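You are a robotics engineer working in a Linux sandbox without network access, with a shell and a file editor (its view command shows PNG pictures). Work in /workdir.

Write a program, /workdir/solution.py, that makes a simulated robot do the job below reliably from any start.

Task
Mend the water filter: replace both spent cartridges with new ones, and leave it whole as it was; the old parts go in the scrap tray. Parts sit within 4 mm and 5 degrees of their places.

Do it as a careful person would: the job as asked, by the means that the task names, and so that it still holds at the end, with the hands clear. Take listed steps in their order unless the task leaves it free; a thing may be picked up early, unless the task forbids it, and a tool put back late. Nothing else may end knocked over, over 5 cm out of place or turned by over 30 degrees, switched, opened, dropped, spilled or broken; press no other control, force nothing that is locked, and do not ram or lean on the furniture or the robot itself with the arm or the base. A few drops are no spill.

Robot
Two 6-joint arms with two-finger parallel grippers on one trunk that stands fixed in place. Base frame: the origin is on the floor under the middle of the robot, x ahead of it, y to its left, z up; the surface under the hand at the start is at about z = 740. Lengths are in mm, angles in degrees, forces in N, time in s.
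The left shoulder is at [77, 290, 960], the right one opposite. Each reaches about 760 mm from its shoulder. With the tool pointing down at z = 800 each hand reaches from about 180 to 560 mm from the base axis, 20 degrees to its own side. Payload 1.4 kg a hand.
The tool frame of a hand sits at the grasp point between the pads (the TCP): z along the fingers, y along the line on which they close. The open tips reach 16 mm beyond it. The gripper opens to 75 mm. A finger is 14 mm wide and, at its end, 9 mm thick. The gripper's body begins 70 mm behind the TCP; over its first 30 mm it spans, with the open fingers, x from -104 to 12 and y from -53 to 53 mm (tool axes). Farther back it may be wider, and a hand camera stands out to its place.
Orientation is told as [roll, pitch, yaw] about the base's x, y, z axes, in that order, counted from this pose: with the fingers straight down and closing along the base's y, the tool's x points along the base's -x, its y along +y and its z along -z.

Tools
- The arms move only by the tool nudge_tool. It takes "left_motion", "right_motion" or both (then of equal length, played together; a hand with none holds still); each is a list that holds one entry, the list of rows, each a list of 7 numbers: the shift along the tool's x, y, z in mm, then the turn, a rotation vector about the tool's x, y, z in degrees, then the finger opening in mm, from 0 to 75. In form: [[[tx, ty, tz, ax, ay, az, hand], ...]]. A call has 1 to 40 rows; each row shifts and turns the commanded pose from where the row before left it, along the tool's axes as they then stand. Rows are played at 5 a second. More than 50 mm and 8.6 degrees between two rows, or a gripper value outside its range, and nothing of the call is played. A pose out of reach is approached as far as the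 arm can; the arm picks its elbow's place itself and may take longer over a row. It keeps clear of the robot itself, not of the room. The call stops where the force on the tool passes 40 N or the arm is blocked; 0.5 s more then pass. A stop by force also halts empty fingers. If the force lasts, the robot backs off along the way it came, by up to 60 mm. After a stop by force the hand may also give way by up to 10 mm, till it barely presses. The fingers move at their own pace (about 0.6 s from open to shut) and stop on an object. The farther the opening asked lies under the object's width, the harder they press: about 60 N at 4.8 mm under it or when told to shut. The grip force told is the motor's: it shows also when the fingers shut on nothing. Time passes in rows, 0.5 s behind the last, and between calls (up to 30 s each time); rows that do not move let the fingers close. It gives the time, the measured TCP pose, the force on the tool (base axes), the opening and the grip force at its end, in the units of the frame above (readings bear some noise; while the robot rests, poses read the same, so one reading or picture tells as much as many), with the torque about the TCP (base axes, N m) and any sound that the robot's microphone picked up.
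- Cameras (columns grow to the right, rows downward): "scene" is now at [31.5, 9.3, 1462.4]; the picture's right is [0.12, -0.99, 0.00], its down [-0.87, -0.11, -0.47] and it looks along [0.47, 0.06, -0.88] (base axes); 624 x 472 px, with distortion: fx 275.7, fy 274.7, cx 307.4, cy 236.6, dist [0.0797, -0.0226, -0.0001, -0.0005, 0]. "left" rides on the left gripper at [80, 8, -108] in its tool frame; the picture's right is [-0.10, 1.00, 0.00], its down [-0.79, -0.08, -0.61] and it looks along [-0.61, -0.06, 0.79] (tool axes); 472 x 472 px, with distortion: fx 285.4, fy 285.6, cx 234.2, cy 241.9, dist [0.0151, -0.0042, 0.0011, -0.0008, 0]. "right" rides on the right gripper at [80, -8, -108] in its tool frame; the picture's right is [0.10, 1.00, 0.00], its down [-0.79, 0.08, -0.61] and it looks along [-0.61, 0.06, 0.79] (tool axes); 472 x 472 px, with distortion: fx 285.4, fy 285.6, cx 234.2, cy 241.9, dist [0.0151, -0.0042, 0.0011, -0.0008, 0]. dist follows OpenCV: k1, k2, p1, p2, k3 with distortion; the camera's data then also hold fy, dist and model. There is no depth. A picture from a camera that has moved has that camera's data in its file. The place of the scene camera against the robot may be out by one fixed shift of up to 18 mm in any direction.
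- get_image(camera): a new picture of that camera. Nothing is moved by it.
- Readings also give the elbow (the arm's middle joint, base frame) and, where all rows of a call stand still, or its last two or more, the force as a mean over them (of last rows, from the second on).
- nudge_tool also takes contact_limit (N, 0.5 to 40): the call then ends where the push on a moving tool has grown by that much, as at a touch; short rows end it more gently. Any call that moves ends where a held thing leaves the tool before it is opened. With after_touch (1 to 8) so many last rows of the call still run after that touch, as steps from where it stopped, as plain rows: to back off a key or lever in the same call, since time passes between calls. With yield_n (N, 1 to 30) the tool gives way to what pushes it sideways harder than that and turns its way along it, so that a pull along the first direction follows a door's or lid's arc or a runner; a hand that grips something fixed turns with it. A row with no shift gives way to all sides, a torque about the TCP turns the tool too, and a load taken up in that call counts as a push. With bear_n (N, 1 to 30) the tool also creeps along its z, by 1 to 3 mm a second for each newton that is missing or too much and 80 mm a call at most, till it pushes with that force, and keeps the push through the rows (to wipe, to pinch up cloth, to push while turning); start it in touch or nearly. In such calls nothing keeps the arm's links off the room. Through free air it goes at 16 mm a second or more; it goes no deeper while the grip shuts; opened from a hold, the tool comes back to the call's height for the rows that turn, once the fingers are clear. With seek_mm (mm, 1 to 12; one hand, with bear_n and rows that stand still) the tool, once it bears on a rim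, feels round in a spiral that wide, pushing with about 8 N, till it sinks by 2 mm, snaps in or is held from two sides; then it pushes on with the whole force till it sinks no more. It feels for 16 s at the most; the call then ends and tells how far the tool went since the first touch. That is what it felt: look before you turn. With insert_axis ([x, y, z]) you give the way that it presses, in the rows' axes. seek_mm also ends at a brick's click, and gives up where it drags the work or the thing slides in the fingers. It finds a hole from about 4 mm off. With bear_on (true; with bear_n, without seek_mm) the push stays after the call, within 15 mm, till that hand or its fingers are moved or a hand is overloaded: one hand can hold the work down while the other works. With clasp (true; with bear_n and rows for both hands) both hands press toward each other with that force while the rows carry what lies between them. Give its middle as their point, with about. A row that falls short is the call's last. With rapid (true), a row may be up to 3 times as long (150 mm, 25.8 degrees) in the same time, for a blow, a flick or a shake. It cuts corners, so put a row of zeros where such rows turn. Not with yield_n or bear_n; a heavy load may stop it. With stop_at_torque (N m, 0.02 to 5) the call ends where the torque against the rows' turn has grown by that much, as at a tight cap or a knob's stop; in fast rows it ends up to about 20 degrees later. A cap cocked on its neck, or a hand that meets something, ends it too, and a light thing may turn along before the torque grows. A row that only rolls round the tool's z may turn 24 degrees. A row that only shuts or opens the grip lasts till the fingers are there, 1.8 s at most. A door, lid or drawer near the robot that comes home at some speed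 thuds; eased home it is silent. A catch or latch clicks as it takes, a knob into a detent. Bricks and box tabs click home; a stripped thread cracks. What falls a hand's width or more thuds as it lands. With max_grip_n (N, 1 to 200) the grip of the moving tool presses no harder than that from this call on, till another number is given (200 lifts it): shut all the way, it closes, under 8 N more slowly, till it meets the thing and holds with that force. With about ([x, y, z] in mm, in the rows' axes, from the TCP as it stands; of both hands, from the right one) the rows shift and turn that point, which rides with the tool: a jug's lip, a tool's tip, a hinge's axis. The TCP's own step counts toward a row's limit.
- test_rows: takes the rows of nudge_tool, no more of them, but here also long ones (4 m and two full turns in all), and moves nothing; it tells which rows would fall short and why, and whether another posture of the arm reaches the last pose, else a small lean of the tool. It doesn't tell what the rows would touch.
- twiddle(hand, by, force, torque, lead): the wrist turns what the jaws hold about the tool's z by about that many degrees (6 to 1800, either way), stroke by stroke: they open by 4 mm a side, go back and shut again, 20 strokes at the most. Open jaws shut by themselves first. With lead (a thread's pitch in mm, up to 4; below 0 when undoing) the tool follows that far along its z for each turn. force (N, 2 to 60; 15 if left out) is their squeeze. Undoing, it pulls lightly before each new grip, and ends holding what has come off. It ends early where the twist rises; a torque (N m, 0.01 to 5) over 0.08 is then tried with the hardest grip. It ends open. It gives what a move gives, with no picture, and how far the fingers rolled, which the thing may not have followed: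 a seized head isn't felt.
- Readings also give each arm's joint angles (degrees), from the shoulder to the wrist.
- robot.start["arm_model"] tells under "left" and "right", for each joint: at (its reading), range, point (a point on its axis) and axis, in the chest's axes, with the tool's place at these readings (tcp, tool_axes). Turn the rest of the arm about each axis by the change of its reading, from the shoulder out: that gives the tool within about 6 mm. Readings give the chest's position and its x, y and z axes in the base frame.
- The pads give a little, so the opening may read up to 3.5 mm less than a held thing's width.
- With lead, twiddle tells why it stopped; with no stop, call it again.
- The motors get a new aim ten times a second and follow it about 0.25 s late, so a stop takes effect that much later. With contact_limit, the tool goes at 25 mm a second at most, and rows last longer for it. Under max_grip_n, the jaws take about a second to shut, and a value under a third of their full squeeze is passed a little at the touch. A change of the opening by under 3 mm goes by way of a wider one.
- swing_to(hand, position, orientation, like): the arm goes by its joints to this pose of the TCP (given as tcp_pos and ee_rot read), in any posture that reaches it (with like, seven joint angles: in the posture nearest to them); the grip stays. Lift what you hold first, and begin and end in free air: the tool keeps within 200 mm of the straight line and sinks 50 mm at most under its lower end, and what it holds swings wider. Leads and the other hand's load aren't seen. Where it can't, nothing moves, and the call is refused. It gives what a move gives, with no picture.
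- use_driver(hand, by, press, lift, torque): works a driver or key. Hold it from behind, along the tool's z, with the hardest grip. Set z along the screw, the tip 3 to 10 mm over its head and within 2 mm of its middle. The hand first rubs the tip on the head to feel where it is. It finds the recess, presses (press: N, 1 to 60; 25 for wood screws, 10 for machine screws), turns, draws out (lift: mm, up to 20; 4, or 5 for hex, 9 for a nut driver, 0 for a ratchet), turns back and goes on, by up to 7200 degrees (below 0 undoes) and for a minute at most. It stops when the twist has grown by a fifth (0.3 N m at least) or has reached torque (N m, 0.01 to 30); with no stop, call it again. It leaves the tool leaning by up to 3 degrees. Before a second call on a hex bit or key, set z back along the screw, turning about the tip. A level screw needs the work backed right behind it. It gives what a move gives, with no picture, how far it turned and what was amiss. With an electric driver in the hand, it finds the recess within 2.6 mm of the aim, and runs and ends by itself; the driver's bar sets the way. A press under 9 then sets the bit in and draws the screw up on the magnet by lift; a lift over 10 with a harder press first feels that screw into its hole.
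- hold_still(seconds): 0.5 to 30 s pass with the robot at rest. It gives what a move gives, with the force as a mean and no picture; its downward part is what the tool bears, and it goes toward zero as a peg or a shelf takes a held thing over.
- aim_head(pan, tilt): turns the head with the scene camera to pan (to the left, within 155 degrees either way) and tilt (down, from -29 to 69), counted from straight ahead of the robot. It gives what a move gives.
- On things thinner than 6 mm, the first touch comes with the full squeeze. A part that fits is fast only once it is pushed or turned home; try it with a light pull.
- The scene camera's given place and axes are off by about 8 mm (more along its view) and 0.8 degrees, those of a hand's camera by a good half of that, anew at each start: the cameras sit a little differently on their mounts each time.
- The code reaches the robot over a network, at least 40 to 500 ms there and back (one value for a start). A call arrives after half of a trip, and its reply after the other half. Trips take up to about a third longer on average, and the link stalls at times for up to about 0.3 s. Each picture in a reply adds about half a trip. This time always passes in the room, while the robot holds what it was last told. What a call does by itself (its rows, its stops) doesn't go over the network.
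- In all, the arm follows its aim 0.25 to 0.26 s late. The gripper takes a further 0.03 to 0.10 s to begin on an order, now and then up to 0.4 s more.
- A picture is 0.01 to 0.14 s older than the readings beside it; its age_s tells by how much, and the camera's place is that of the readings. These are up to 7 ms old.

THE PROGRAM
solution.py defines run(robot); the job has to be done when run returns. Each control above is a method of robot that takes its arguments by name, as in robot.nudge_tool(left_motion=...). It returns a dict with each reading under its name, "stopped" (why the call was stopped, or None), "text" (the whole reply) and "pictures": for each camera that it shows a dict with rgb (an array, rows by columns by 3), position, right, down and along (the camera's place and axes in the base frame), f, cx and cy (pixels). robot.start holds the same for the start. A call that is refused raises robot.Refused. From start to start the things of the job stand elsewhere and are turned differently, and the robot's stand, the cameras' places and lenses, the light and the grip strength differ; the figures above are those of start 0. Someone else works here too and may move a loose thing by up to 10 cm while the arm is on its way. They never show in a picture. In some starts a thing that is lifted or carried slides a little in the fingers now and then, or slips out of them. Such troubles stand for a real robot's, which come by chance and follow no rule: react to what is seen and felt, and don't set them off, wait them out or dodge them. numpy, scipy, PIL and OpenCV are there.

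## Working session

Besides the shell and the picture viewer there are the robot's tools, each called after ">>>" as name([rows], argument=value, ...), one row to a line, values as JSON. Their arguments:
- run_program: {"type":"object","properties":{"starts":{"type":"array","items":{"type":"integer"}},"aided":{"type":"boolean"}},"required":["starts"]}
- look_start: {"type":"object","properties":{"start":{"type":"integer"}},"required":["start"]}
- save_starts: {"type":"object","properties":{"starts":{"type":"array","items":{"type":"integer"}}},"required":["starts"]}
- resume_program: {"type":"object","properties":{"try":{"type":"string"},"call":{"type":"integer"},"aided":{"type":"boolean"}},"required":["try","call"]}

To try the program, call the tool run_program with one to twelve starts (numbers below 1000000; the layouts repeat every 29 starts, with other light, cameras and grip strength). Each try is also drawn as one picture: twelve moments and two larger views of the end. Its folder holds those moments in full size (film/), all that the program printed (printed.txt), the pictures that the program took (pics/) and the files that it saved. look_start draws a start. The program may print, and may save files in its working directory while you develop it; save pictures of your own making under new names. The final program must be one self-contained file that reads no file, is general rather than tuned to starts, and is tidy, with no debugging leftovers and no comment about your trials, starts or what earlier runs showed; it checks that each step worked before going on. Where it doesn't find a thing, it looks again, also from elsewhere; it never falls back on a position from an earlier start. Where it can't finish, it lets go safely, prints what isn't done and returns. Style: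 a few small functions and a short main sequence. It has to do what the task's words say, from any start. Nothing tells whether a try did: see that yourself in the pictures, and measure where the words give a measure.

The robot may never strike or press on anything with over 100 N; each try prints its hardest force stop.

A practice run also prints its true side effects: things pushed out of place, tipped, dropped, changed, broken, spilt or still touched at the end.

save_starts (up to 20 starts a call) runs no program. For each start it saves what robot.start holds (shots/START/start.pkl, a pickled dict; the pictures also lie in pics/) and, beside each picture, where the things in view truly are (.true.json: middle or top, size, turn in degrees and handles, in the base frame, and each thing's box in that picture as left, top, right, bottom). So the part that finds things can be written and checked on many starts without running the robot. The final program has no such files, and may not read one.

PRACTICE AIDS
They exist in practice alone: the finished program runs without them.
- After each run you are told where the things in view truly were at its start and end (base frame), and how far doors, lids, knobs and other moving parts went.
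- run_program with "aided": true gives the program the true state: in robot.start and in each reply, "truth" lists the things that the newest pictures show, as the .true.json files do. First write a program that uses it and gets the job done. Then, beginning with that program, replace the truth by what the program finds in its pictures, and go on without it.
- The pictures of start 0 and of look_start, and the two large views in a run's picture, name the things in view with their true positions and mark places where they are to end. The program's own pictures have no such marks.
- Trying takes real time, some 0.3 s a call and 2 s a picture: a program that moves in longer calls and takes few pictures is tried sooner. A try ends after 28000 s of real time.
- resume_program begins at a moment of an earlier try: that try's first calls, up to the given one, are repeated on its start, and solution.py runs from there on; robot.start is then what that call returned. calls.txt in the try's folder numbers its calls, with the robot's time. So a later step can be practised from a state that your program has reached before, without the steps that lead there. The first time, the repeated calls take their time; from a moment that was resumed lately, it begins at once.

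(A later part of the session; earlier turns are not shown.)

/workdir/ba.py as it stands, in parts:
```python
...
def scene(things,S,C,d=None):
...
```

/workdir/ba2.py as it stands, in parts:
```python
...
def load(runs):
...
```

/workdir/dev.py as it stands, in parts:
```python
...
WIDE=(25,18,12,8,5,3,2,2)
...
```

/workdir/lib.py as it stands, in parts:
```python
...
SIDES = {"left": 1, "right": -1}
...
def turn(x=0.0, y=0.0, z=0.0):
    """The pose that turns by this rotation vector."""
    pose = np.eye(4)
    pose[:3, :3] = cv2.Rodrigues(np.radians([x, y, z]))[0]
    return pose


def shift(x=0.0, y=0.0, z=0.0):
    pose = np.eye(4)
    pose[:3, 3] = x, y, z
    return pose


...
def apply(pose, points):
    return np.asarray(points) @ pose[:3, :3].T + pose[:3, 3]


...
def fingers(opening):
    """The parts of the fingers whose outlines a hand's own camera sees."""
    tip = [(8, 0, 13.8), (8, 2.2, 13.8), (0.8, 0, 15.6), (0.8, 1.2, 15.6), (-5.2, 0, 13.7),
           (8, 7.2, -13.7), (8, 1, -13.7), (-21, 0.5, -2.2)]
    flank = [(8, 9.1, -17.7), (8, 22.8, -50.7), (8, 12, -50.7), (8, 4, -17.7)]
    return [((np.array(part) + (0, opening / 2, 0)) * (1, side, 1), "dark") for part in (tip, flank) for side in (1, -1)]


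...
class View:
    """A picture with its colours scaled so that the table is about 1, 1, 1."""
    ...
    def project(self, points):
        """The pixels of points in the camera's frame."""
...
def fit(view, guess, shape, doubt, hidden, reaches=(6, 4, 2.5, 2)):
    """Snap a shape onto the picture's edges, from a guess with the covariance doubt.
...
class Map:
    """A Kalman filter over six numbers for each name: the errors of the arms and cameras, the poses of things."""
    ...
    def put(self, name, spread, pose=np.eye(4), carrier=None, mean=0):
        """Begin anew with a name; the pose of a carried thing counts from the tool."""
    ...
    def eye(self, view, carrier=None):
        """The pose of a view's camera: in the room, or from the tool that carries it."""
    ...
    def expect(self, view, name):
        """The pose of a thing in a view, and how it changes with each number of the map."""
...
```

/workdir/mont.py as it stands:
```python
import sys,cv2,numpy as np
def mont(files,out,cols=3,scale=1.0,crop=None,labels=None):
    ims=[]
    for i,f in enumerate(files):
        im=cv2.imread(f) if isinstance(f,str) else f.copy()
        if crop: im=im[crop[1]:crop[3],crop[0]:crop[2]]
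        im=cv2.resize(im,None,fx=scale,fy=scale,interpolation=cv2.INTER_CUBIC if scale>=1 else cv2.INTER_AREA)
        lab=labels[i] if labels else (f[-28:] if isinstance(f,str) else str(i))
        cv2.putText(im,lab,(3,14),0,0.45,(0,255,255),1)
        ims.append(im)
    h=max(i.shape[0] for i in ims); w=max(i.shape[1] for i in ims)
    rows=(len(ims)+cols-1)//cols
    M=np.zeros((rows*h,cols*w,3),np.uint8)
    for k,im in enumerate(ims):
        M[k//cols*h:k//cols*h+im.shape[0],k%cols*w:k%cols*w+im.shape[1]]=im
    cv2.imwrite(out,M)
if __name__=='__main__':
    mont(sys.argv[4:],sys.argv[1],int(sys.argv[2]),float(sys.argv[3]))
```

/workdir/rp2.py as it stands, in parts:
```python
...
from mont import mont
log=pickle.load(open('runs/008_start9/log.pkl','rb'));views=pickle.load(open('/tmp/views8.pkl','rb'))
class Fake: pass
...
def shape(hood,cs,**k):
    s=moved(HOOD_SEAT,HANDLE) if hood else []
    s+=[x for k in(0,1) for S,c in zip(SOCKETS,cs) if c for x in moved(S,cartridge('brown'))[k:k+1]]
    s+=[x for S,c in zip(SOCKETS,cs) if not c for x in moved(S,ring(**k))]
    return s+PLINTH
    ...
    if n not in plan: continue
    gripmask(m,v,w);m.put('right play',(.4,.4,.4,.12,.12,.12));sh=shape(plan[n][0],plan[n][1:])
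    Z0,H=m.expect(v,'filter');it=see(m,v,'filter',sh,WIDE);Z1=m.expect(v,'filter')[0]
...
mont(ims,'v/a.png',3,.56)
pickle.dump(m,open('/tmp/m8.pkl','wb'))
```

>>> run_program(starts=[0,1,2,3,5,7,18,20,21,22,23,25], aided=true)

```text
start 0: the program ran to its end; ended at 33 s after 20 calls; force stops 0; side effects: none; picture: runs/014_start0/film.png
truly, at the start (base frame, mm): water filter middle [383.0, -38.0, 828.0], turned -104.0 degrees; filter hood middle [393.0, -18.0, 839.0], turned -104.0 degrees; fresh cartridge middle [320.0, 189.0, 794.0], turned -78.0 degrees; fresh cartridge middle [357.0, 278.0, 762.0], turned 52.0 degrees; spent cartridge middle [401.0, 18.0, 825.0], turned -104.0 degrees; spent cartridge middle [384.0, -54.0, 825.0], turned -104.0 degrees; filter scrap top [385.0, -240.0, 744.0], turned -90.0 degrees; cartridge holder middle [438.0, 179.0, 751.0], turned -87.0 degrees; scrap tray middle [385.0, -240.0, 755.0], turned -90.0 degrees; filter leaflet middle [602.0, -39.0, 873.0], turned -94.0 degrees
truly, at the end (base frame, mm): water filter middle [383.0, -38.0, 828.0], turned -104.0 degrees; filter hood middle [393.0, -18.0, 839.0], turned -104.0 degrees; fresh cartridge middle [320.0, 189.0, 794.0], turned -78.0 degrees; fresh cartridge middle [357.0, 278.0, 762.0], turned 52.0 degrees; spent cartridge middle [401.0, 18.0, 825.0], turned -104.0 degrees; spent cartridge middle [384.0, -54.0, 825.0], turned -104.0 degrees; filter scrap top [385.0, -240.0, 744.0], turned -90.0 degrees; filter leaflet middle [602.0, -39.0, 873.0], turned -94.0 degrees; scrap tray middle [385.0, -240.0, 755.0], turned -90.0 degrees; cartridge holder middle [438.0, 179.0, 751.0], turned -87.0 degrees
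truly, parts that move: door lever turns from 0 (shut) to 40 (open) degrees: -0 at the start, -0 to -0 on the way, -0 at the end

start 1: the program ran to its end; ended at 36 s after 20 calls; force stops 0; side effects: none; picture: runs/014_start1/film.png
truly, at the start (base frame, mm): water filter middle [487.0, 25.0, 828.0], turned -103.0 degrees; filter hood middle [497.0, 45.0, 839.0], turned -103.0 degrees; fresh cartridge middle [422.0, 289.0, 794.0], turned 37.0 degrees; fresh cartridge middle [565.0, 150.0, 762.0], turned 48.0 degrees; spent cartridge middle [505.0, 81.0, 825.0], turned -103.0 degrees; spent cartridge middle [489.0, 9.0, 825.0], turned -103.0 degrees; filter scrap top [485.0, -190.0, 744.0], turned -90.0 degrees; cartridge holder middle [525.0, 250.0, 751.0], turned -114.0 degrees; scrap tray middle [485.0, -190.0, 755.0], turned -90.0 degrees
truly, at the end (base frame, mm): water filter middle [487.0, 25.0, 828.0], turned -103.0 degrees; filter hood middle [497.0, 45.0, 839.0], turned -103.0 degrees; fresh cartridge middle [422.0, 289.0, 794.0], turned 37.0 degrees; fresh cartridge middle [565.0, 150.0, 762.0], turned 48.0 degrees; spent cartridge middle [505.0, 81.0, 825.0], turned -103.0 degrees; spent cartridge middle [489.0, 9.0, 825.0], turned -103.0 degrees; filter scrap top [485.0, -190.0, 744.0], turned -90.0 degrees; scrap tray middle [485.0, -190.0, 755.0], turned -90.0 degrees; cartridge holder middle [525.0, 250.0, 751.0], turned -114.0 degrees; filter leaflet middle [712.0, 28.0, 873.0], turned -92.0 degrees

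start 2: the program ran to its end; ended at 43 s after 20 calls; force stops 0; side effects: none; picture: runs/014_start2/film.png
truly, at the start (base frame, mm): water filter middle [377.0, -20.0, 828.0], turned -82.0 degrees; filter hood middle [379.0, 2.0, 839.0], turned -82.0 degrees; fresh cartridge middle [527.0, 249.0, 794.0], turned 38.0 degrees; fresh cartridge middle [487.0, 276.0, 762.0], turned 120.0 degrees; spent cartridge middle [374.0, 39.0, 825.0], turned -82.0 degrees; spent cartridge middle [383.0, -34.0, 825.0], turned -82.0 degrees; filter scrap top [385.0, -240.0, 744.0], turned -90.0 degrees; scrap tray middle [385.0, -240.0, 755.0], turned -90.0 degrees; filter leaflet middle [613.0, -16.0, 873.0], turned -91.0 degrees; cartridge holder middle [401.0, 203.0, 751.0], turned -88.0 degrees
truly, at the end (base frame, mm): water filter middle [377.0, -20.0, 828.0], turned -82.0 degrees; filter hood middle [379.0, 2.0, 839.0], turned -82.0 degrees; fresh cartridge middle [527.0, 249.0, 794.0], turned 38.0 degrees; fresh cartridge middle [487.0, 276.0, 762.0], turned 120.0 degrees; spent cartridge middle [374.0, 39.0, 825.0], turned -82.0 degrees; spent cartridge middle [383.0, -34.0, 825.0], turned -82.0 degrees; filter scrap top [385.0, -240.0, 744.0], turned -90.0 degrees; scrap tray middle [385.0, -240.0, 755.0], turned -90.0 degrees; cartridge holder middle [401.0, 203.0, 751.0], turned -88.0 degrees; filter leaflet middle [613.0, -16.0, 873.0], turned -91.0 degrees
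truly, parts that move: door lever turns from 0 (shut) to 40 (open) degrees: -0 at the start, -0 to -0 on the way, -0 at the end

start 3: the program ran to its end; ended at 32 s after 20 calls; force stops 0; side effects: none; picture: runs/014_start3/film.png
truly, at the start (base frame, mm): water filter middle [437.0, -65.0, 828.0], turned -84.0 degrees; filter hood middle [439.0, -43.0, 839.0], turned -84.0 degrees; fresh cartridge middle [447.0, 122.0, 794.0], turned 78.0 degrees; fresh cartridge middle [653.0, 171.0, 762.0], turned -98.0 degrees; spent cartridge middle [435.0, -7.0, 825.0], turned -84.0 degrees; spent cartridge middle [443.0, -80.0, 825.0], turned -84.0 degrees; filter scrap top [485.0, -290.0, 744.0], turned -90.0 degrees; scrap tray middle [485.0, -290.0, 755.0], turned -90.0 degrees
truly, at the end (base frame, mm): water filter middle [437.0, -65.0, 828.0], turned -84.0 degrees; filter hood middle [439.0, -43.0, 839.0], turned -84.0 degrees; fresh cartridge middle [447.0, 122.0, 794.0], turned 78.0 degrees; fresh cartridge middle [653.0, 171.0, 762.0], turned -98.0 degrees; spent cartridge middle [435.0, -7.0, 825.0], turned -84.0 degrees; spent cartridge middle [443.0, -80.0, 825.0], turned -84.0 degrees; filter scrap top [485.0, -290.0, 744.0], turned -90.0 degrees; scrap tray middle [485.0, -290.0, 755.0], turned -90.0 degrees; cartridge holder middle [540.0, 157.0, 751.0], turned -97.0 degrees; filter leaflet middle [700.0, -121.0, 873.0], turned -91.0 degrees

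start 5: the program ran to its end; ended at 32 s after 20 calls; force stops 0; side effects: none; picture: runs/014_start5/film.png
truly, at the start (base frame, mm): water filter middle [332.0, -141.0, 828.0], turned -91.0 degrees; filter hood middle [337.0, -119.0, 839.0], turned -91.0 degrees; fresh cartridge middle [448.0, 190.0, 794.0], turned 131.0 degrees; fresh cartridge middle [426.0, 100.0, 802.0], turned -123.0 degrees; spent cartridge middle [338.0, -82.0, 825.0], turned -91.0 degrees; spent cartridge middle [336.0, -156.0, 825.0], turned -91.0 degrees; filter scrap top [385.0, -340.0, 744.0], turned -90.0 degrees; scrap tray middle [385.0, -340.0, 755.0], turned -90.0 degrees; filter leaflet middle [604.0, -172.0, 873.0], turned -88.0 degrees; cartridge holder middle [405.0, 79.0, 751.0], turned -57.0 degrees
truly, at the end (base frame, mm): water filter middle [332.0, -141.0, 828.0], turned -91.0 degrees; filter hood middle [337.0, -119.0, 839.0], turned -91.0 degrees; fresh cartridge middle [448.0, 190.0, 794.0], turned 131.0 degrees; fresh cartridge middle [426.0, 100.0, 802.0], turned -123.0 degrees; spent cartridge middle [338.0, -82.0, 825.0], turned -91.0 degrees; spent cartridge middle [336.0, -156.0, 825.0], turned -91.0 degrees; filter scrap top [385.0, -340.0, 744.0], turned -90.0 degrees; cartridge holder middle [405.0, 79.0, 751.0], turned -57.0 degrees; filter leaflet middle [604.0, -172.0, 873.0], turned -88.0 degrees; scrap tray middle [385.0, -340.0, 755.0], turned -90.0 degrees
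truly, parts that move: door lever turns from 0 (shut) to 40 (open) degrees: -0 at the start, -0 to -0 on the way, -0 at the end

start 7: the program ran to its end; ended at 36 s after 20 calls; force stops 0; side effects: none; picture: runs/014_start7/film.png
truly, at the start (base frame, mm): water filter middle [408.0, 10.0, 828.0], turned -98.0 degrees; filter hood middle [415.0, 31.0, 839.0], turned -98.0 degrees; fresh cartridge middle [384.0, 236.0, 794.0], turned 73.0 degrees; fresh cartridge middle [518.0, 58.0, 794.0], turned 3.0 degrees; spent cartridge middle [421.0, 67.0, 825.0], turned -98.0 degrees; spent cartridge middle [410.0, -6.0, 825.0], turned -98.0 degrees; filter scrap top [435.0, -190.0, 744.0], turned -90.0 degrees; scrap tray middle [435.0, -190.0, 755.0], turned -90.0 degrees; cartridge holder middle [470.0, 250.0, 751.0], turned -90.0 degrees; filter leaflet middle [663.0, 32.0, 873.0], turned -90.0 degrees
truly, at the end (base frame, mm): water filter middle [408.0, 10.0, 828.0], turned -98.0 degrees; filter hood middle [415.0, 31.0, 839.0], turned -98.0 degrees; fresh cartridge middle [384.0, 236.0, 794.0], turned 73.0 degrees; fresh cartridge middle [518.0, 58.0, 794.0], turned 3.0 degrees; spent cartridge middle [421.0, 67.0, 825.0], turned -98.0 degrees; spent cartridge middle [410.0, -6.0, 825.0], turned -98.0 degrees; filter scrap top [435.0, -190.0, 744.0], turned -90.0 degrees; scrap tray middle [435.0, -190.0, 755.0], turned -90.0 degrees; cartridge holder middle [470.0, 250.0, 751.0], turned -90.0 degrees; filter leaflet middle [663.0, 32.0, 873.0], turned -90.0 degrees

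start 18: the program ran to its end; ended at 39 s after 20 calls; force stops 0; side effects: none; picture: runs/014_start18/film.png
truly, at the start (base frame, mm): water filter middle [380.0, -48.0, 828.0], turned -91.0 degrees; filter hood middle [385.0, -27.0, 839.0], turned -91.0 degrees; fresh cartridge middle [399.0, 174.0, 762.0], turned -123.0 degrees; fresh cartridge middle [280.0, -12.0, 794.0], turned 9.0 degrees; spent cartridge middle [386.0, 10.0, 825.0], turned -91.0 degrees; spent cartridge middle [385.0, -64.0, 825.0], turned -91.0 degrees; filter scrap top [335.0, -240.0, 744.0], turned -90.0 degrees; cartridge holder middle [308.0, 179.0, 751.0], turned -98.0 degrees; scrap tray middle [335.0, -240.0, 755.0], turned -90.0 degrees; filter leaflet middle [567.0, -64.0, 873.0], turned -90.0 degrees
truly, at the end (base frame, mm): water filter middle [380.0, -48.0, 828.0], turned -91.0 degrees; filter hood middle [385.0, -27.0, 839.0], turned -91.0 degrees; fresh cartridge middle [399.0, 174.0, 762.0], turned -123.0 degrees; fresh cartridge middle [280.0, -12.0, 794.0], turned 9.0 degrees; spent cartridge middle [386.0, 10.0, 825.0], turned -91.0 degrees; spent cartridge middle [385.0, -64.0, 825.0], turned -91.0 degrees; filter scrap top [335.0, -240.0, 744.0], turned -90.0 degrees; filter leaflet middle [567.0, -64.0, 873.0], turned -90.0 degrees; cartridge holder middle [308.0, 179.0, 751.0], turned -98.0 degrees; scrap tray middle [335.0, -240.0, 755.0], turned -90.0 degrees
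truly, parts that move: door lever turns from 0 (shut) to 40 (open) degrees: -0 at the start, -0 to -0 on the way, -0 at the end

start 20: the program ran to its end; ended at 32 s after 20 calls; force stops 0; side effects: none; picture: runs/014_start20/film.png
truly, at the start (base frame, mm): water filter middle [349.0, -59.0, 828.0], turned -96.0 degrees; filter hood middle [356.0, -38.0, 839.0], turned -96.0 degrees; fresh cartridge middle [409.0, 163.0, 762.0], turned 131.0 degrees; fresh cartridge middle [232.0, 15.0, 794.0], turned -4.0 degrees; spent cartridge middle [360.0, -2.0, 825.0], turned -96.0 degrees; spent cartridge middle [352.0, -75.0, 825.0], turned -96.0 degrees; filter scrap top [335.0, -290.0, 744.0], turned -90.0 degrees; scrap tray middle [335.0, -290.0, 755.0], turned -90.0 degrees; cartridge holder middle [334.0, 153.0, 751.0], turned -92.0 degrees; filter leaflet middle [551.0, -56.0, 873.0], turned -84.0 degrees
truly, at the end (base frame, mm): water filter middle [349.0, -59.0, 828.0], turned -96.0 degrees; filter hood middle [356.0, -38.0, 839.0], turned -96.0 degrees; fresh cartridge middle [409.0, 163.0, 762.0], turned 131.0 degrees; fresh cartridge middle [232.0, 15.0, 794.0], turned -4.0 degrees; spent cartridge middle [360.0, -2.0, 825.0], turned -96.0 degrees; spent cartridge middle [352.0, -75.0, 825.0], turned -96.0 degrees; filter scrap top [335.0, -290.0, 744.0], turned -90.0 degrees; filter leaflet middle [551.0, -56.0, 873.0], turned -84.0 degrees; cartridge holder middle [334.0, 153.0, 751.0], turned -92.0 degrees; scrap tray middle [335.0, -290.0, 755.0], turned -90.0 degrees; door lever middle [692.0, 461.0, 1021.0], turned to -0.0 degrees (shut 0.0, open 40.0)
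truly, parts that move: door lever turns from 0 (shut) to 40 (open) degrees: -0 at the start, -0 to -0 on the way, -0 at the end

start 21: the program ran to its end; ended at 37 s after 20 calls; force stops 0; side effects: none; picture: runs/014_start21/film.png
truly, at the start (base frame, mm): water filter middle [440.0, -13.0, 828.0], turned -58.0 degrees; filter hood middle [433.0, 8.0, 839.0], turned -58.0 degrees; fresh cartridge middle [596.0, 237.0, 762.0], turned -86.0 degrees; fresh cartridge middle [406.0, 192.0, 794.0], turned 40.0 degrees; spent cartridge middle [413.0, 40.0, 825.0], turned -58.0 degrees; spent cartridge middle [452.0, -23.0, 825.0], turned -58.0 degrees; filter scrap top [435.0, -240.0, 744.0], turned -90.0 degrees; cartridge holder middle [495.0, 204.0, 751.0], turned -87.0 degrees; scrap tray middle [435.0, -240.0, 755.0], turned -90.0 degrees; filter leaflet middle [669.0, -29.0, 873.0], turned -90.0 degrees
truly, at the end (base frame, mm): water filter middle [440.0, -13.0, 828.0], turned -58.0 degrees; filter hood middle [433.0, 8.0, 839.0], turned -58.0 degrees; fresh cartridge middle [596.0, 237.0, 762.0], turned -86.0 degrees; fresh cartridge middle [406.0, 192.0, 794.0], turned 40.0 degrees; spent cartridge middle [413.0, 40.0, 825.0], turned -58.0 degrees; spent cartridge middle [452.0, -23.0, 825.0], turned -58.0 degrees; filter scrap top [435.0, -240.0, 744.0], turned -90.0 degrees; scrap tray middle [435.0, -240.0, 755.0], turned -90.0 degrees; cartridge holder middle [495.0, 204.0, 751.0], turned -87.0 degrees; filter leaflet middle [669.0, -29.0, 873.0], turned -90.0 degrees

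start 22: the program ran to its end; ended at 34 s after 20 calls; force stops 0; side effects: none; picture: runs/014_start22/film.png
truly, at the start (base frame, mm): water filter middle [505.0, 62.0, 828.0], turned -88.0 degrees; filter hood middle [509.0, 84.0, 839.0], turned -88.0 degrees; fresh cartridge middle [605.0, 329.0, 782.0], turned 56.0 degrees; fresh cartridge middle [437.0, 240.0, 794.0], turned 48.0 degrees; spent cartridge middle [507.0, 121.0, 825.0], turned -88.0 degrees; spent cartridge middle [510.0, 47.0, 825.0], turned -88.0 degrees; filter scrap top [485.0, -140.0, 744.0], turned -90.0 degrees; scrap tray middle [485.0, -140.0, 755.0], turned -90.0 degrees; cartridge holder middle [520.0, 300.0, 751.0], turned -90.0 degrees
truly, at the end (base frame, mm): water filter middle [505.0, 62.0, 828.0], turned -88.0 degrees; filter hood middle [509.0, 84.0, 839.0], turned -88.0 degrees; fresh cartridge middle [605.0, 329.0, 782.0], turned 56.0 degrees; fresh cartridge middle [437.0, 240.0, 794.0], turned 48.0 degrees; spent cartridge middle [507.0, 121.0, 825.0], turned -88.0 degrees; spent cartridge middle [510.0, 47.0, 825.0], turned -88.0 degrees; filter scrap top [485.0, -140.0, 744.0], turned -90.0 degrees; scrap tray middle [485.0, -140.0, 755.0], turned -90.0 degrees; cartridge holder middle [520.0, 300.0, 751.0], turned -90.0 degrees

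start 23: the program ran to its end; ended at 33 s after 20 calls; force stops 0; side effects: none; picture: runs/014_start23/film.png
truly, at the start (base frame, mm): water filter middle [435.0, 64.0, 828.0], turned -91.0 degrees; filter hood middle [440.0, 86.0, 839.0], turned -91.0 degrees; fresh cartridge middle [551.0, 65.0, 794.0], turned -19.0 degrees; fresh cartridge middle [603.0, 234.0, 783.0], turned -70.0 degrees; spent cartridge middle [441.0, 123.0, 825.0], turned -91.0 degrees; spent cartridge middle [440.0, 49.0, 825.0], turned -91.0 degrees; filter scrap top [485.0, -140.0, 744.0], turned -90.0 degrees; scrap tray middle [485.0, -140.0, 755.0], turned -90.0 degrees; cartridge holder middle [520.0, 300.0, 751.0], turned -90.0 degrees
truly, at the end (base frame, mm): water filter middle [435.0, 64.0, 828.0], turned -91.0 degrees; filter hood middle [440.0, 86.0, 839.0], turned -91.0 degrees; fresh cartridge middle [551.0, 65.0, 794.0], turned -19.0 degrees; fresh cartridge middle [603.0, 234.0, 783.0], turned -70.0 degrees; spent cartridge middle [441.0, 123.0, 825.0], turned -91.0 degrees; spent cartridge middle [440.0, 49.0, 825.0], turned -91.0 degrees; filter scrap top [485.0, -140.0, 744.0], turned -90.0 degrees; scrap tray middle [485.0, -140.0, 755.0], turned -90.0 degrees; cartridge holder middle [520.0, 300.0, 751.0], turned -90.0 degrees; filter leaflet middle [715.0, 85.0, 873.0], turned -90.0 degrees

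start 25: the program ran to its end; ended at 35 s after 20 calls; force stops 0; side effects: none; picture: runs/014_start25/film.png
truly, at the start (base frame, mm): water filter middle [347.0, 6.0, 828.0], turned -92.0 degrees; filter hood middle [353.0, 28.0, 839.0], turned -92.0 degrees; fresh cartridge middle [314.0, 287.0, 794.0], turned -128.0 degrees; fresh cartridge middle [451.0, -54.0, 794.0], turned -50.0 degrees; spent cartridge middle [354.0, 65.0, 825.0], turned -92.0 degrees; spent cartridge middle [351.0, -9.0, 825.0], turned -92.0 degrees; filter scrap top [385.0, -190.0, 744.0], turned -90.0 degrees; scrap tray middle [385.0, -190.0, 755.0], turned -90.0 degrees; cartridge holder middle [420.0, 250.0, 751.0], turned -90.0 degrees; filter leaflet middle [613.0, 72.0, 873.0], turned -93.0 degrees
truly, at the end (base frame, mm): water filter middle [347.0, 6.0, 828.0], turned -92.0 degrees; filter hood middle [353.0, 28.0, 839.0], turned -92.0 degrees; fresh cartridge middle [314.0, 287.0, 794.0], turned -128.0 degrees; fresh cartridge middle [451.0, -54.0, 794.0], turned -50.0 degrees; spent cartridge middle [354.0, 65.0, 825.0], turned -92.0 degrees; spent cartridge middle [351.0, -9.0, 825.0], turned -92.0 degrees; filter scrap top [385.0, -190.0, 744.0], turned -90.0 degrees; scrap tray middle [385.0, -190.0, 755.0], turned -90.0 degrees; cartridge holder middle [420.0, 250.0, 751.0], turned -90.0 degrees; filter leaflet middle [613.0, 72.0, 873.0], turned -93.0 degrees
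```

```bash
cd /workdir
python mont.py v/a.png 5 0.68 $(ls runs/014_start22/pics/*.png | tail -n 9) runs/014_start22/pics/000_scene.png $(ls runs/014_start20/pics/*.png | tail -n 9) runs/014_start20/pics/000_scene.png; python - <<'E'
import json,glob
for i in (22,20,9): 
    for t in json.load(open(glob.glob(f'/workdir/shots/{i}/pics/*scene.true.json')[0])):
        if 'leaflet' in str(t) or 'holder' in str(t) or 'water' in str(t): print(t)
E
```

```text
(no output)
```

View /workdir/v/a.png

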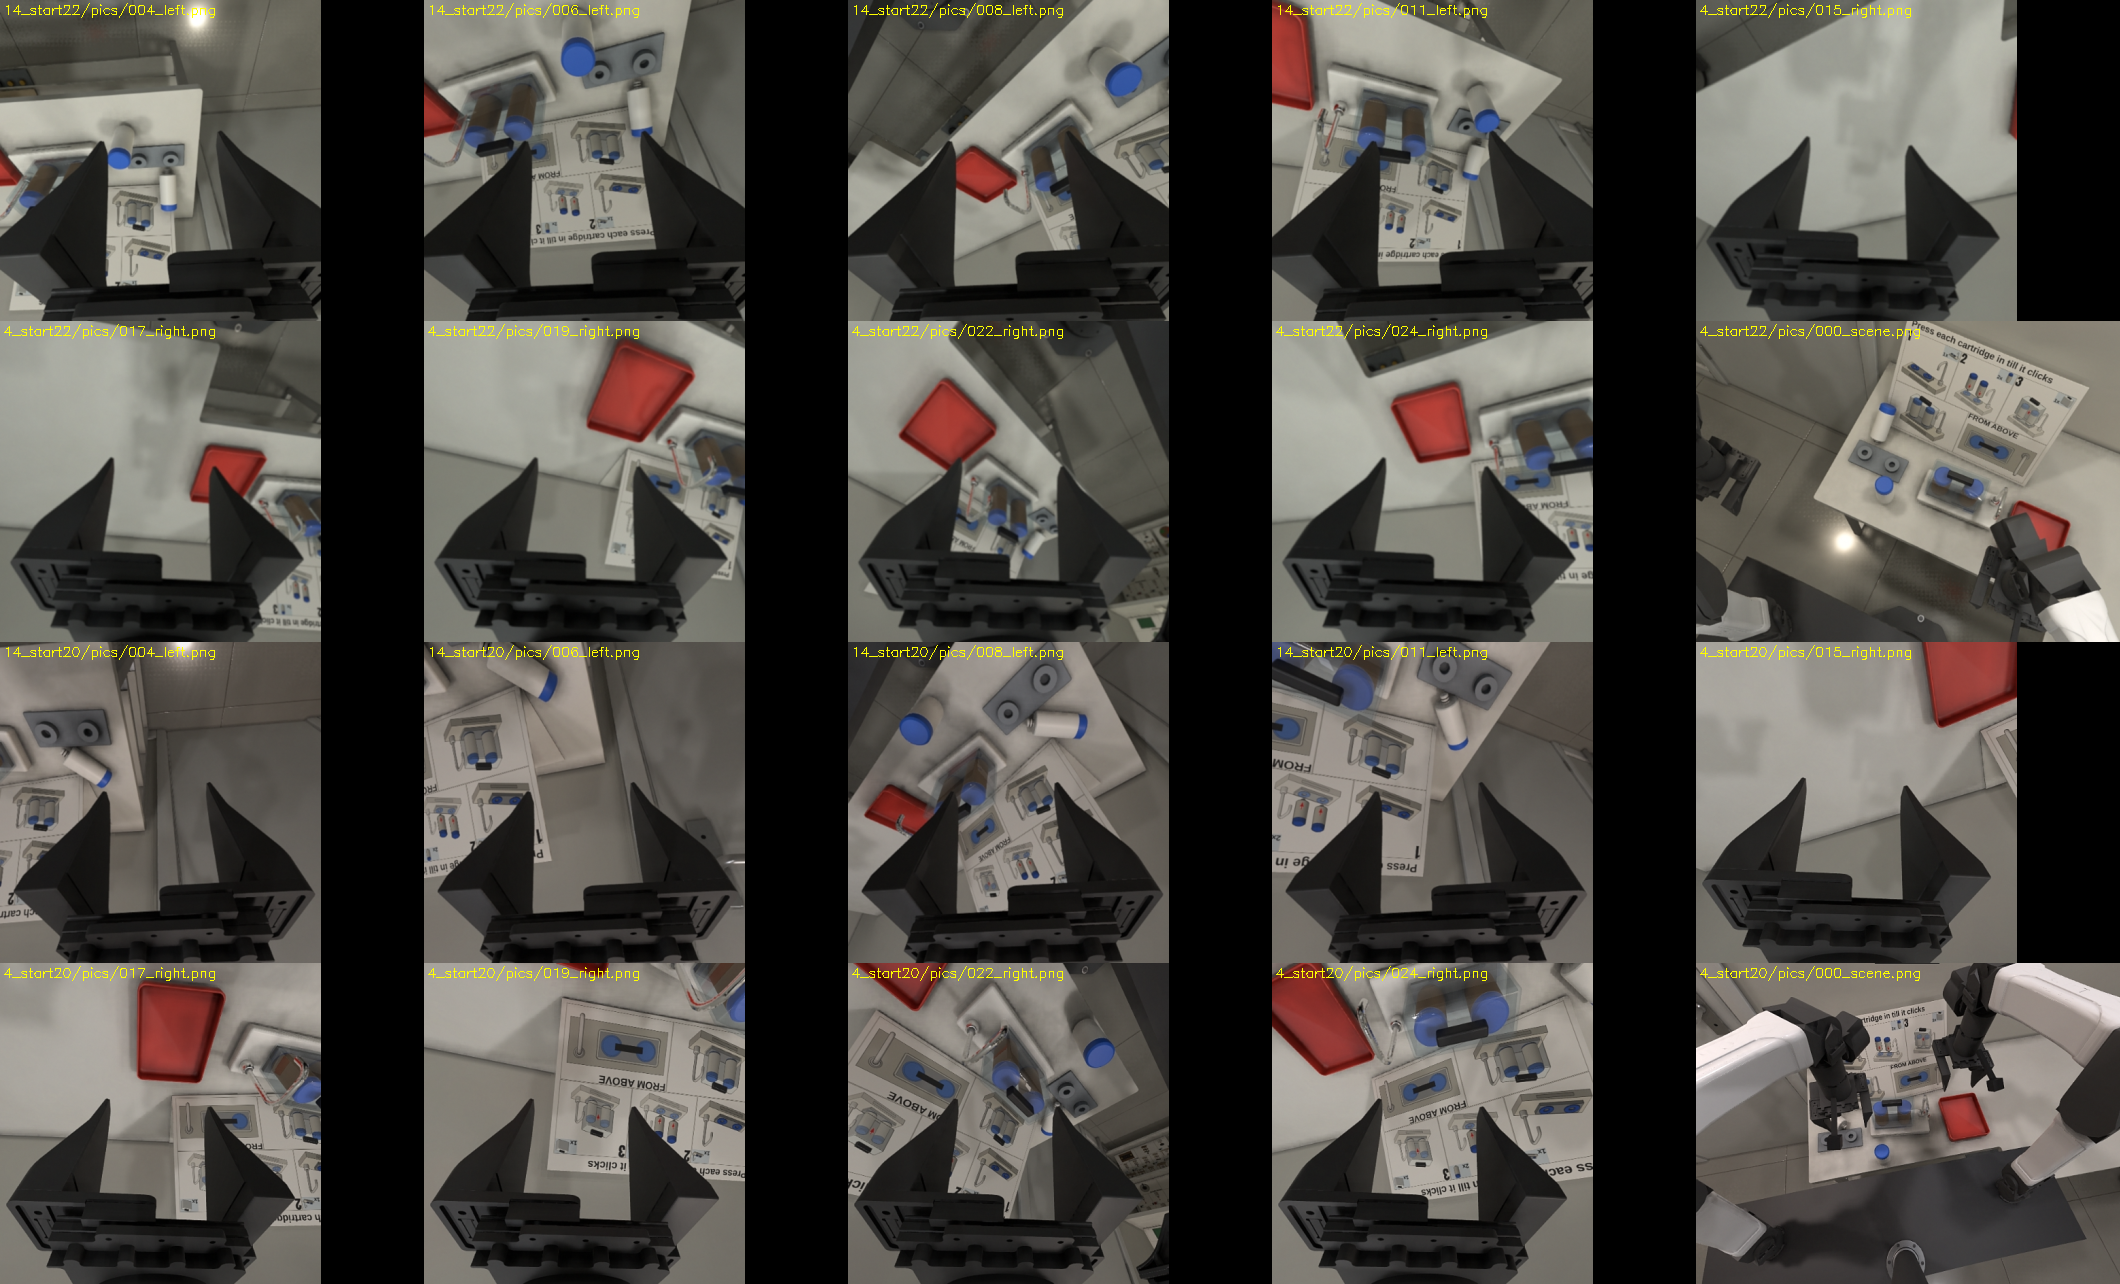

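```bash
cd /workdir && python - <<'E'
from dev import *
for i in range(29):
    s=pickle.load(open(f'shots/{i}/start.pkl','rb'));m=Map(s);o=f'{i:2d}'
    for h in SIDES:
        M=m.mount[h];o+=f' | {M[:3,3].round().astype(int)} along {(M[:3,2]*100).round().astype(int)}'
    p=s['pictures']['scene'];print(o,'|',np.array(p['position']).round().astype(int),int(p['f']),p['rgb'].shape[:2])
import json,glob
for i in (22,9):
    d=json.load(open(glob.glob(f'/workdir/shots/{i}/pics/*scene.true.json')[0]));print(str(d)[:200] if i==22 else [t for t in (d if isinstance(d,list) else d['things']) if t['name'] in('filter leaflet','water filter','cartridge holder')])
E
```

```text
 0 | [  80    8 -108] along [-61  -6  79] | [  79   -8 -108] along [-61   6  79] | [  32    9 1462] 275 (472, 624)
 1 | [  80    8 -107] along [-61  -6  79] | [  80   -8 -108] along [-61   6  79] | [  41    5 1471] 263 (472, 624)
 2 | [  81    8 -106] along [-61  -6  79] | [  80   -8 -108] along [-61   6  79] | [  42  -12 1473] 233 (472, 624)
 3 | [  80    8 -107] along [-61  -6  79] | [  79   -8 -108] along [-61   6  79] | [  19  -26 1456] 240 (472, 624)
 4 | [  80    8 -108] along [-61  -6  79] | [  80   -8 -107] along [-61   6  79] | [-179 -736 2173] 623 (472, 624)
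 5 | [  80    8 -108] along [-61  -6  79] | [  78   -8 -106] along [-61   6  79] | [  28   -5 1459] 283 (472, 624)
 6 | [  80    8 -107] along [-61  -6  79] | [  80   -8 -108] along [-61   6  79] | [  38   -5 1468] 286 (472, 624)
 7 | [  80    8 -108] along [-61  -6  79] | [  79   -7 -108] along [-61   6  79] | [  33   14 1464] 256 (472, 624)
 8 | [  80    8 -107] along [-61  -6  79] | [  80   -8 -108] along [-61   6  79] | [  39    3 1468] 300 (472, 624)
 9 | [  79    7 -107] along [-61  -6  79] | [  80   -7 -108] along [-61   6  79] | [  36    8 1466] 266 (472, 624)
10 | [  80    8 -108] along [-61  -6  79] | [  79   -7 -108] along [-61   6  79] | [  32    8 1463] 289 (472, 624)
11 | [  79    8 -108] along [-61  -6  79] | [  80   -8 -108] along [-61   6  79] | [  45  -18 1477] 289 (472, 624)
12 | [  80    7 -107] along [-61  -6  79] | [  80   -7 -108] along [-61   6  79] | [  40    2 1470] 244 (472, 624)
13 | [  80    8 -108] along [-61  -6  79] | [  80   -8 -107] along [-61   6  79] | [  38   -3 1467] 300 (472, 624)
14 | [  79    7 -107] along [-61  -6  79] | [  80   -8 -107] along [-61   6  79] | [  27  -23 1461] 262 (472, 624)
15 | [  80    7 -108] along [-61  -6  79] | [  80   -7 -108] along [-61   6  79] | [  29  -27 1464] 244 (472, 624)
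16 | [  80    8 -107] along [-61  -6  79] | [  79   -8 -108] along [-61   6  79] | [  38   -4 1468] 263 (472, 624)
17 | [  80    8 -107] along [-61  -6  79] | [  79   -8 -108] along [-61   6  79] | [  20    7 2132] 623 (472, 624)
18 | [  80    8 -108] along [-61  -6  79] | [  80   -8 -108] along [-61   6  79] | [  18  -18 1454] 227 (472, 624)
19 | [  79    7 -107] along [-61  -6  79] | [  80   -7 -108] along [-61   6  79] | [  34  -13 1465] 234 (472, 624)
20 | [  79    8 -108] along [-61  -6  79] | [  80   -8 -108] along [-61   6  79] | [  25  -14 1458] 314 (472, 624)
21 | [  80    8 -107] along [-61  -6  79] | [  80   -7 -108] along [-61   6  79] | [  39    1 1469] 289 (472, 624)
22 | [  80    8 -107] along [-61  -6  79] | [  80   -8 -108] along [-61   6  79] | [ 188   96 1741] 577 (472, 624)
23 | [  80    8 -108] along [-61  -6  79] | [  79   -8 -108] along [-61   6  79] | [  67  558 1566] 540 (472, 624)
24 | [  80    8 -107] along [-61  -6  79] | [  80   -8 -108] along [-61   6  79] | [ 112  122 1782] 604 (472, 624)
25 | [  80    8 -108] along [-61  -6  79] | [  80   -8 -108] along [-61   6  79] | [  32    4 1462] 257 (472, 624)
26 | [  80    8 -108] along [-61  -6  79] | [  80   -8 -108] along [-61   6  79] | [  34    6 1464] 238 (472, 624)
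27 | [  79    8 -108] along [-61  -6  79] | [  80   -8 -108] along [-61   6  79] | [  28    2 1459] 290 (472, 624)
28 | [  80    8 -108] along [-61  -6  79] | [  80   -8 -108] along [-61   6  79] | [  74  -16 1776] 597 (472, 624)
{'time_s': 0.0, 'things': [{'name': 'water filter', 'centre': [505.0, 62.0, 828.0], 'size': [207.0, 99.0, 176.0], 'yaw': -88.0, 'tilt': 0, 'foot_top_z': [740.0, 916.0], 'box': [324, 217, 459, 308]}, {
[{'name': 'water filter', 'centre': [447.0, -35.0, 828.0], 'size': [207.0, 99.0, 176.0], 'yaw': -87.0, 'tilt': 0, 'foot_top_z': [740.0, 916.0], 'box': [292, 204, 364, 249]}, {'name': 'cartridge holder', 'centre': [470.0, 200.0, 751.0], 'size': [150.0, 70.0, 22.0], 'yaw': -90.0, 'tilt': 0, 'foot_top_z': [740.0, 762.0], 'box': [233, 215, 278, 236]}, {'name': 'filter leaflet', 'centre': [649.0, 31.0, 873.0], 'size': [420.0, 193.0, 265.0], 'yaw': -88.0, 'tilt': 0, 'foot_top_z': [740.0, 1005.0], 'box': [236, 103, 390, 210]}]
```

```bash
cd /workdir && python - <<'E'
from dev import *
for i in range(29):
    s=pickle.load(open(f'shots/{i}/start.pkl','rb'));m=Map(s);o=f'{i:2d}'
    for h in SIDES:
        v=View(h,s['pictures'][h]);Z,H=m.expect(v,h+' fingers');step,L,vv,n,a=fit(v,Z,fingers(75),H@m.cov@H.T*4+np.diag([1,1,1,.2,.2,.2]),v.hidden,WIDE)
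        o+=f' | {step[:3].round().astype(int)} {a.sum()/n.sum():.2f}'
    print(o,end='\n' if i%2 else '   ')
E
```

```text
 0 | [-3  1  1] 0.53 | [-4 -4 -1] 0.50    1 | [-4 -2 -4] 0.55 | [ 4 -4  0] 0.55
 2 | [5 2 4] 0.55 | [0 1 6] 0.54    3 | [ 0 -5  3] 0.56 | [ 1 -2  2] 0.52
 4 | [-2  0  2] 0.53 | [ 4 -1 -3] 0.55    5 | [ 6 -4 -6] 0.56 | [-9 -1 12] 0.55
 6 | [ 3 -4  3] 0.54 | [-6 -4  3] 0.53    7 | [ 2  0 -1] 0.56 | [-2 -1  5] 0.53
 8 | [-5  3  4] 0.56 | [2 0 1] 0.51    9 | [ 2 -4 -6] 0.54 | [-2  0  7] 0.55
10 | [ 3 -2 -9] 0.55 | [ 8  5 -8] 0.53   11 | [0 4 1] 0.56 | [-1 -1  3] 0.55
12 | [ 4  2 -2] 0.56 | [-6  0 11] 0.55   13 | [-2  2  0] 0.52 | [ 0 -5  0] 0.53
14 | [ 2  4 -3] 0.55 | [ 7  0 -3] 0.55   15 | [-7 -3 15] 0.26 | [-1  3 -1] 0.54
16 | [ 0  4 -3] 0.55 | [-6  2  3] 0.51   17 | [-6  2  0] 0.57 | [-4 -2 -1] 0.55
18 | [-3  0 -3] 0.55 | [3 0 6] 0.51   19 | [-2  1  1] 0.55 | [-2  2 -2] 0.53
20 | [-4 -2  1] 0.54 | [-2  0  6] 0.56   21 | [-1  0 -2] 0.55 | [-4  0  3] 0.55
22 | [  9   2 -10] 0.55 | [-2  3  4] 0.55   23 | [ 3 -6 -4] 0.55 | [-2  3  3] 0.53
24 | [ 0  6 -9] 0.55 | [ 8 -2 -5] 0.51   25 | [-1 -2 -5] 0.55 | [-5 -4 -1] 0.57
26 | [ 1  3 -8] 0.54 | [-1  1  3] 0.54   27 | [-4 -2  2] 0.54 | [-2  3  7] 0.54
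28 | [ 4 -2  1] 0.56 | [ 2 -5 -4] 0.53   
```

```bash
cd /workdir && python - <<'E'
from dev import *
from mont import mont
views=pickle.load(open('/tmp/views8.pkl','rb'));m=pickle.load(open('/tmp/m8.pkl','rb'));m.put('right play',np.zeros(6))
ims=[]
C=shift(649,31,740)@turn(z=-88)@shift(0,-96.5,0)@turn(x=54)
for n in(27,28,18,16):
    v=views[n][2];E=m.eye(v)
    X,Y=np.meshgrid(np.arange(-240,240,.8),np.arange(340,-30,-.8))
    px=v.project(apply(inv(E)@C,np.stack([X,Y,0*X],-1)));im=cv2.remap(v.picture['rgb'][...,::-1],px.astype(np.float32),None,cv2.INTER_CUBIC)
    for x in range(-200,201,50):
        for y in range(0,331,50): cv2.circle(im,(int((x+240)/.8),int((340-y)/.8)),2,(0,0,255),-1)
    ims.append(im)
mont(ims,'v/a.png',2,1)
E
```

```text
(no output)
```

View /workdir/v/a.png

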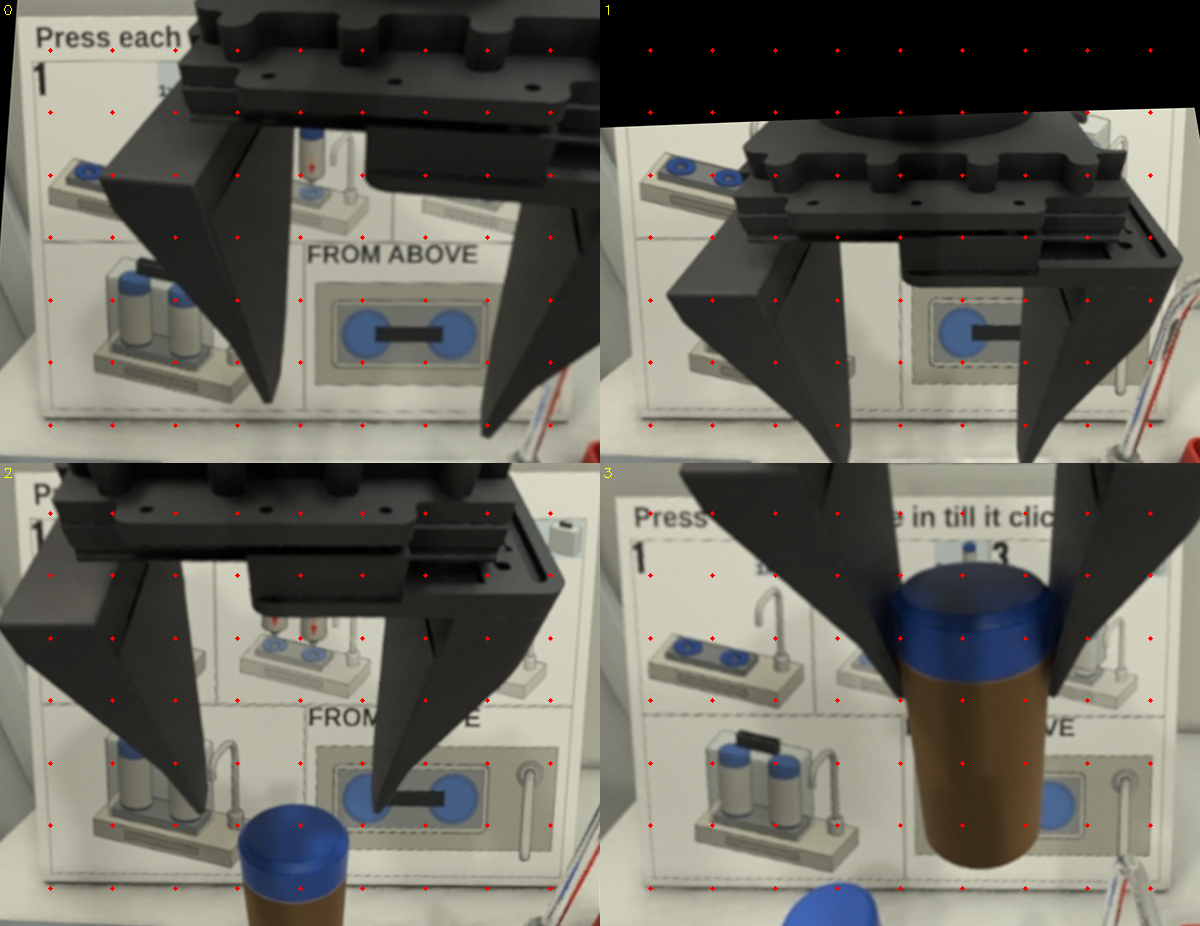

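```bash
cd /workdir && python - <<'E'
from dev import *
from mont import mont
views=pickle.load(open('/tmp/views8.pkl','rb'));m=pickle.load(open('/tmp/m8.pkl','rb'));m.put('right play',np.zeros(6))
ims=[]
C=shift(649,31,740)@turn(z=-88)@shift(0,-96.5,2)@turn(x=62)
for n in(27,18,16,4):
    v=views[n][2];E=m.eye(v)
    X,Y=np.meshgrid(np.arange(-240,240,.8),np.arange(320,-30,-.8))
    px=v.project(apply(inv(E)@C,np.stack([X,Y,0*X],-1)));im=cv2.remap(v.picture['rgb'][...,::-1],px.astype(np.float32),None,cv2.INTER_CUBIC)
    P=lambda x,y:(int((x+240)/.8),int((320-y)/.8))
    cv2.rectangle(im,P(-210,297),P(210,0),(0,0,255),1)
    for x in(51,118):cv2.circle(im,P(x,64),int(19/.8),(0,0,255),1)
    ims.append(im)
mont(ims,'v/a.png',2,1)
E
```

```text
(no output)
```

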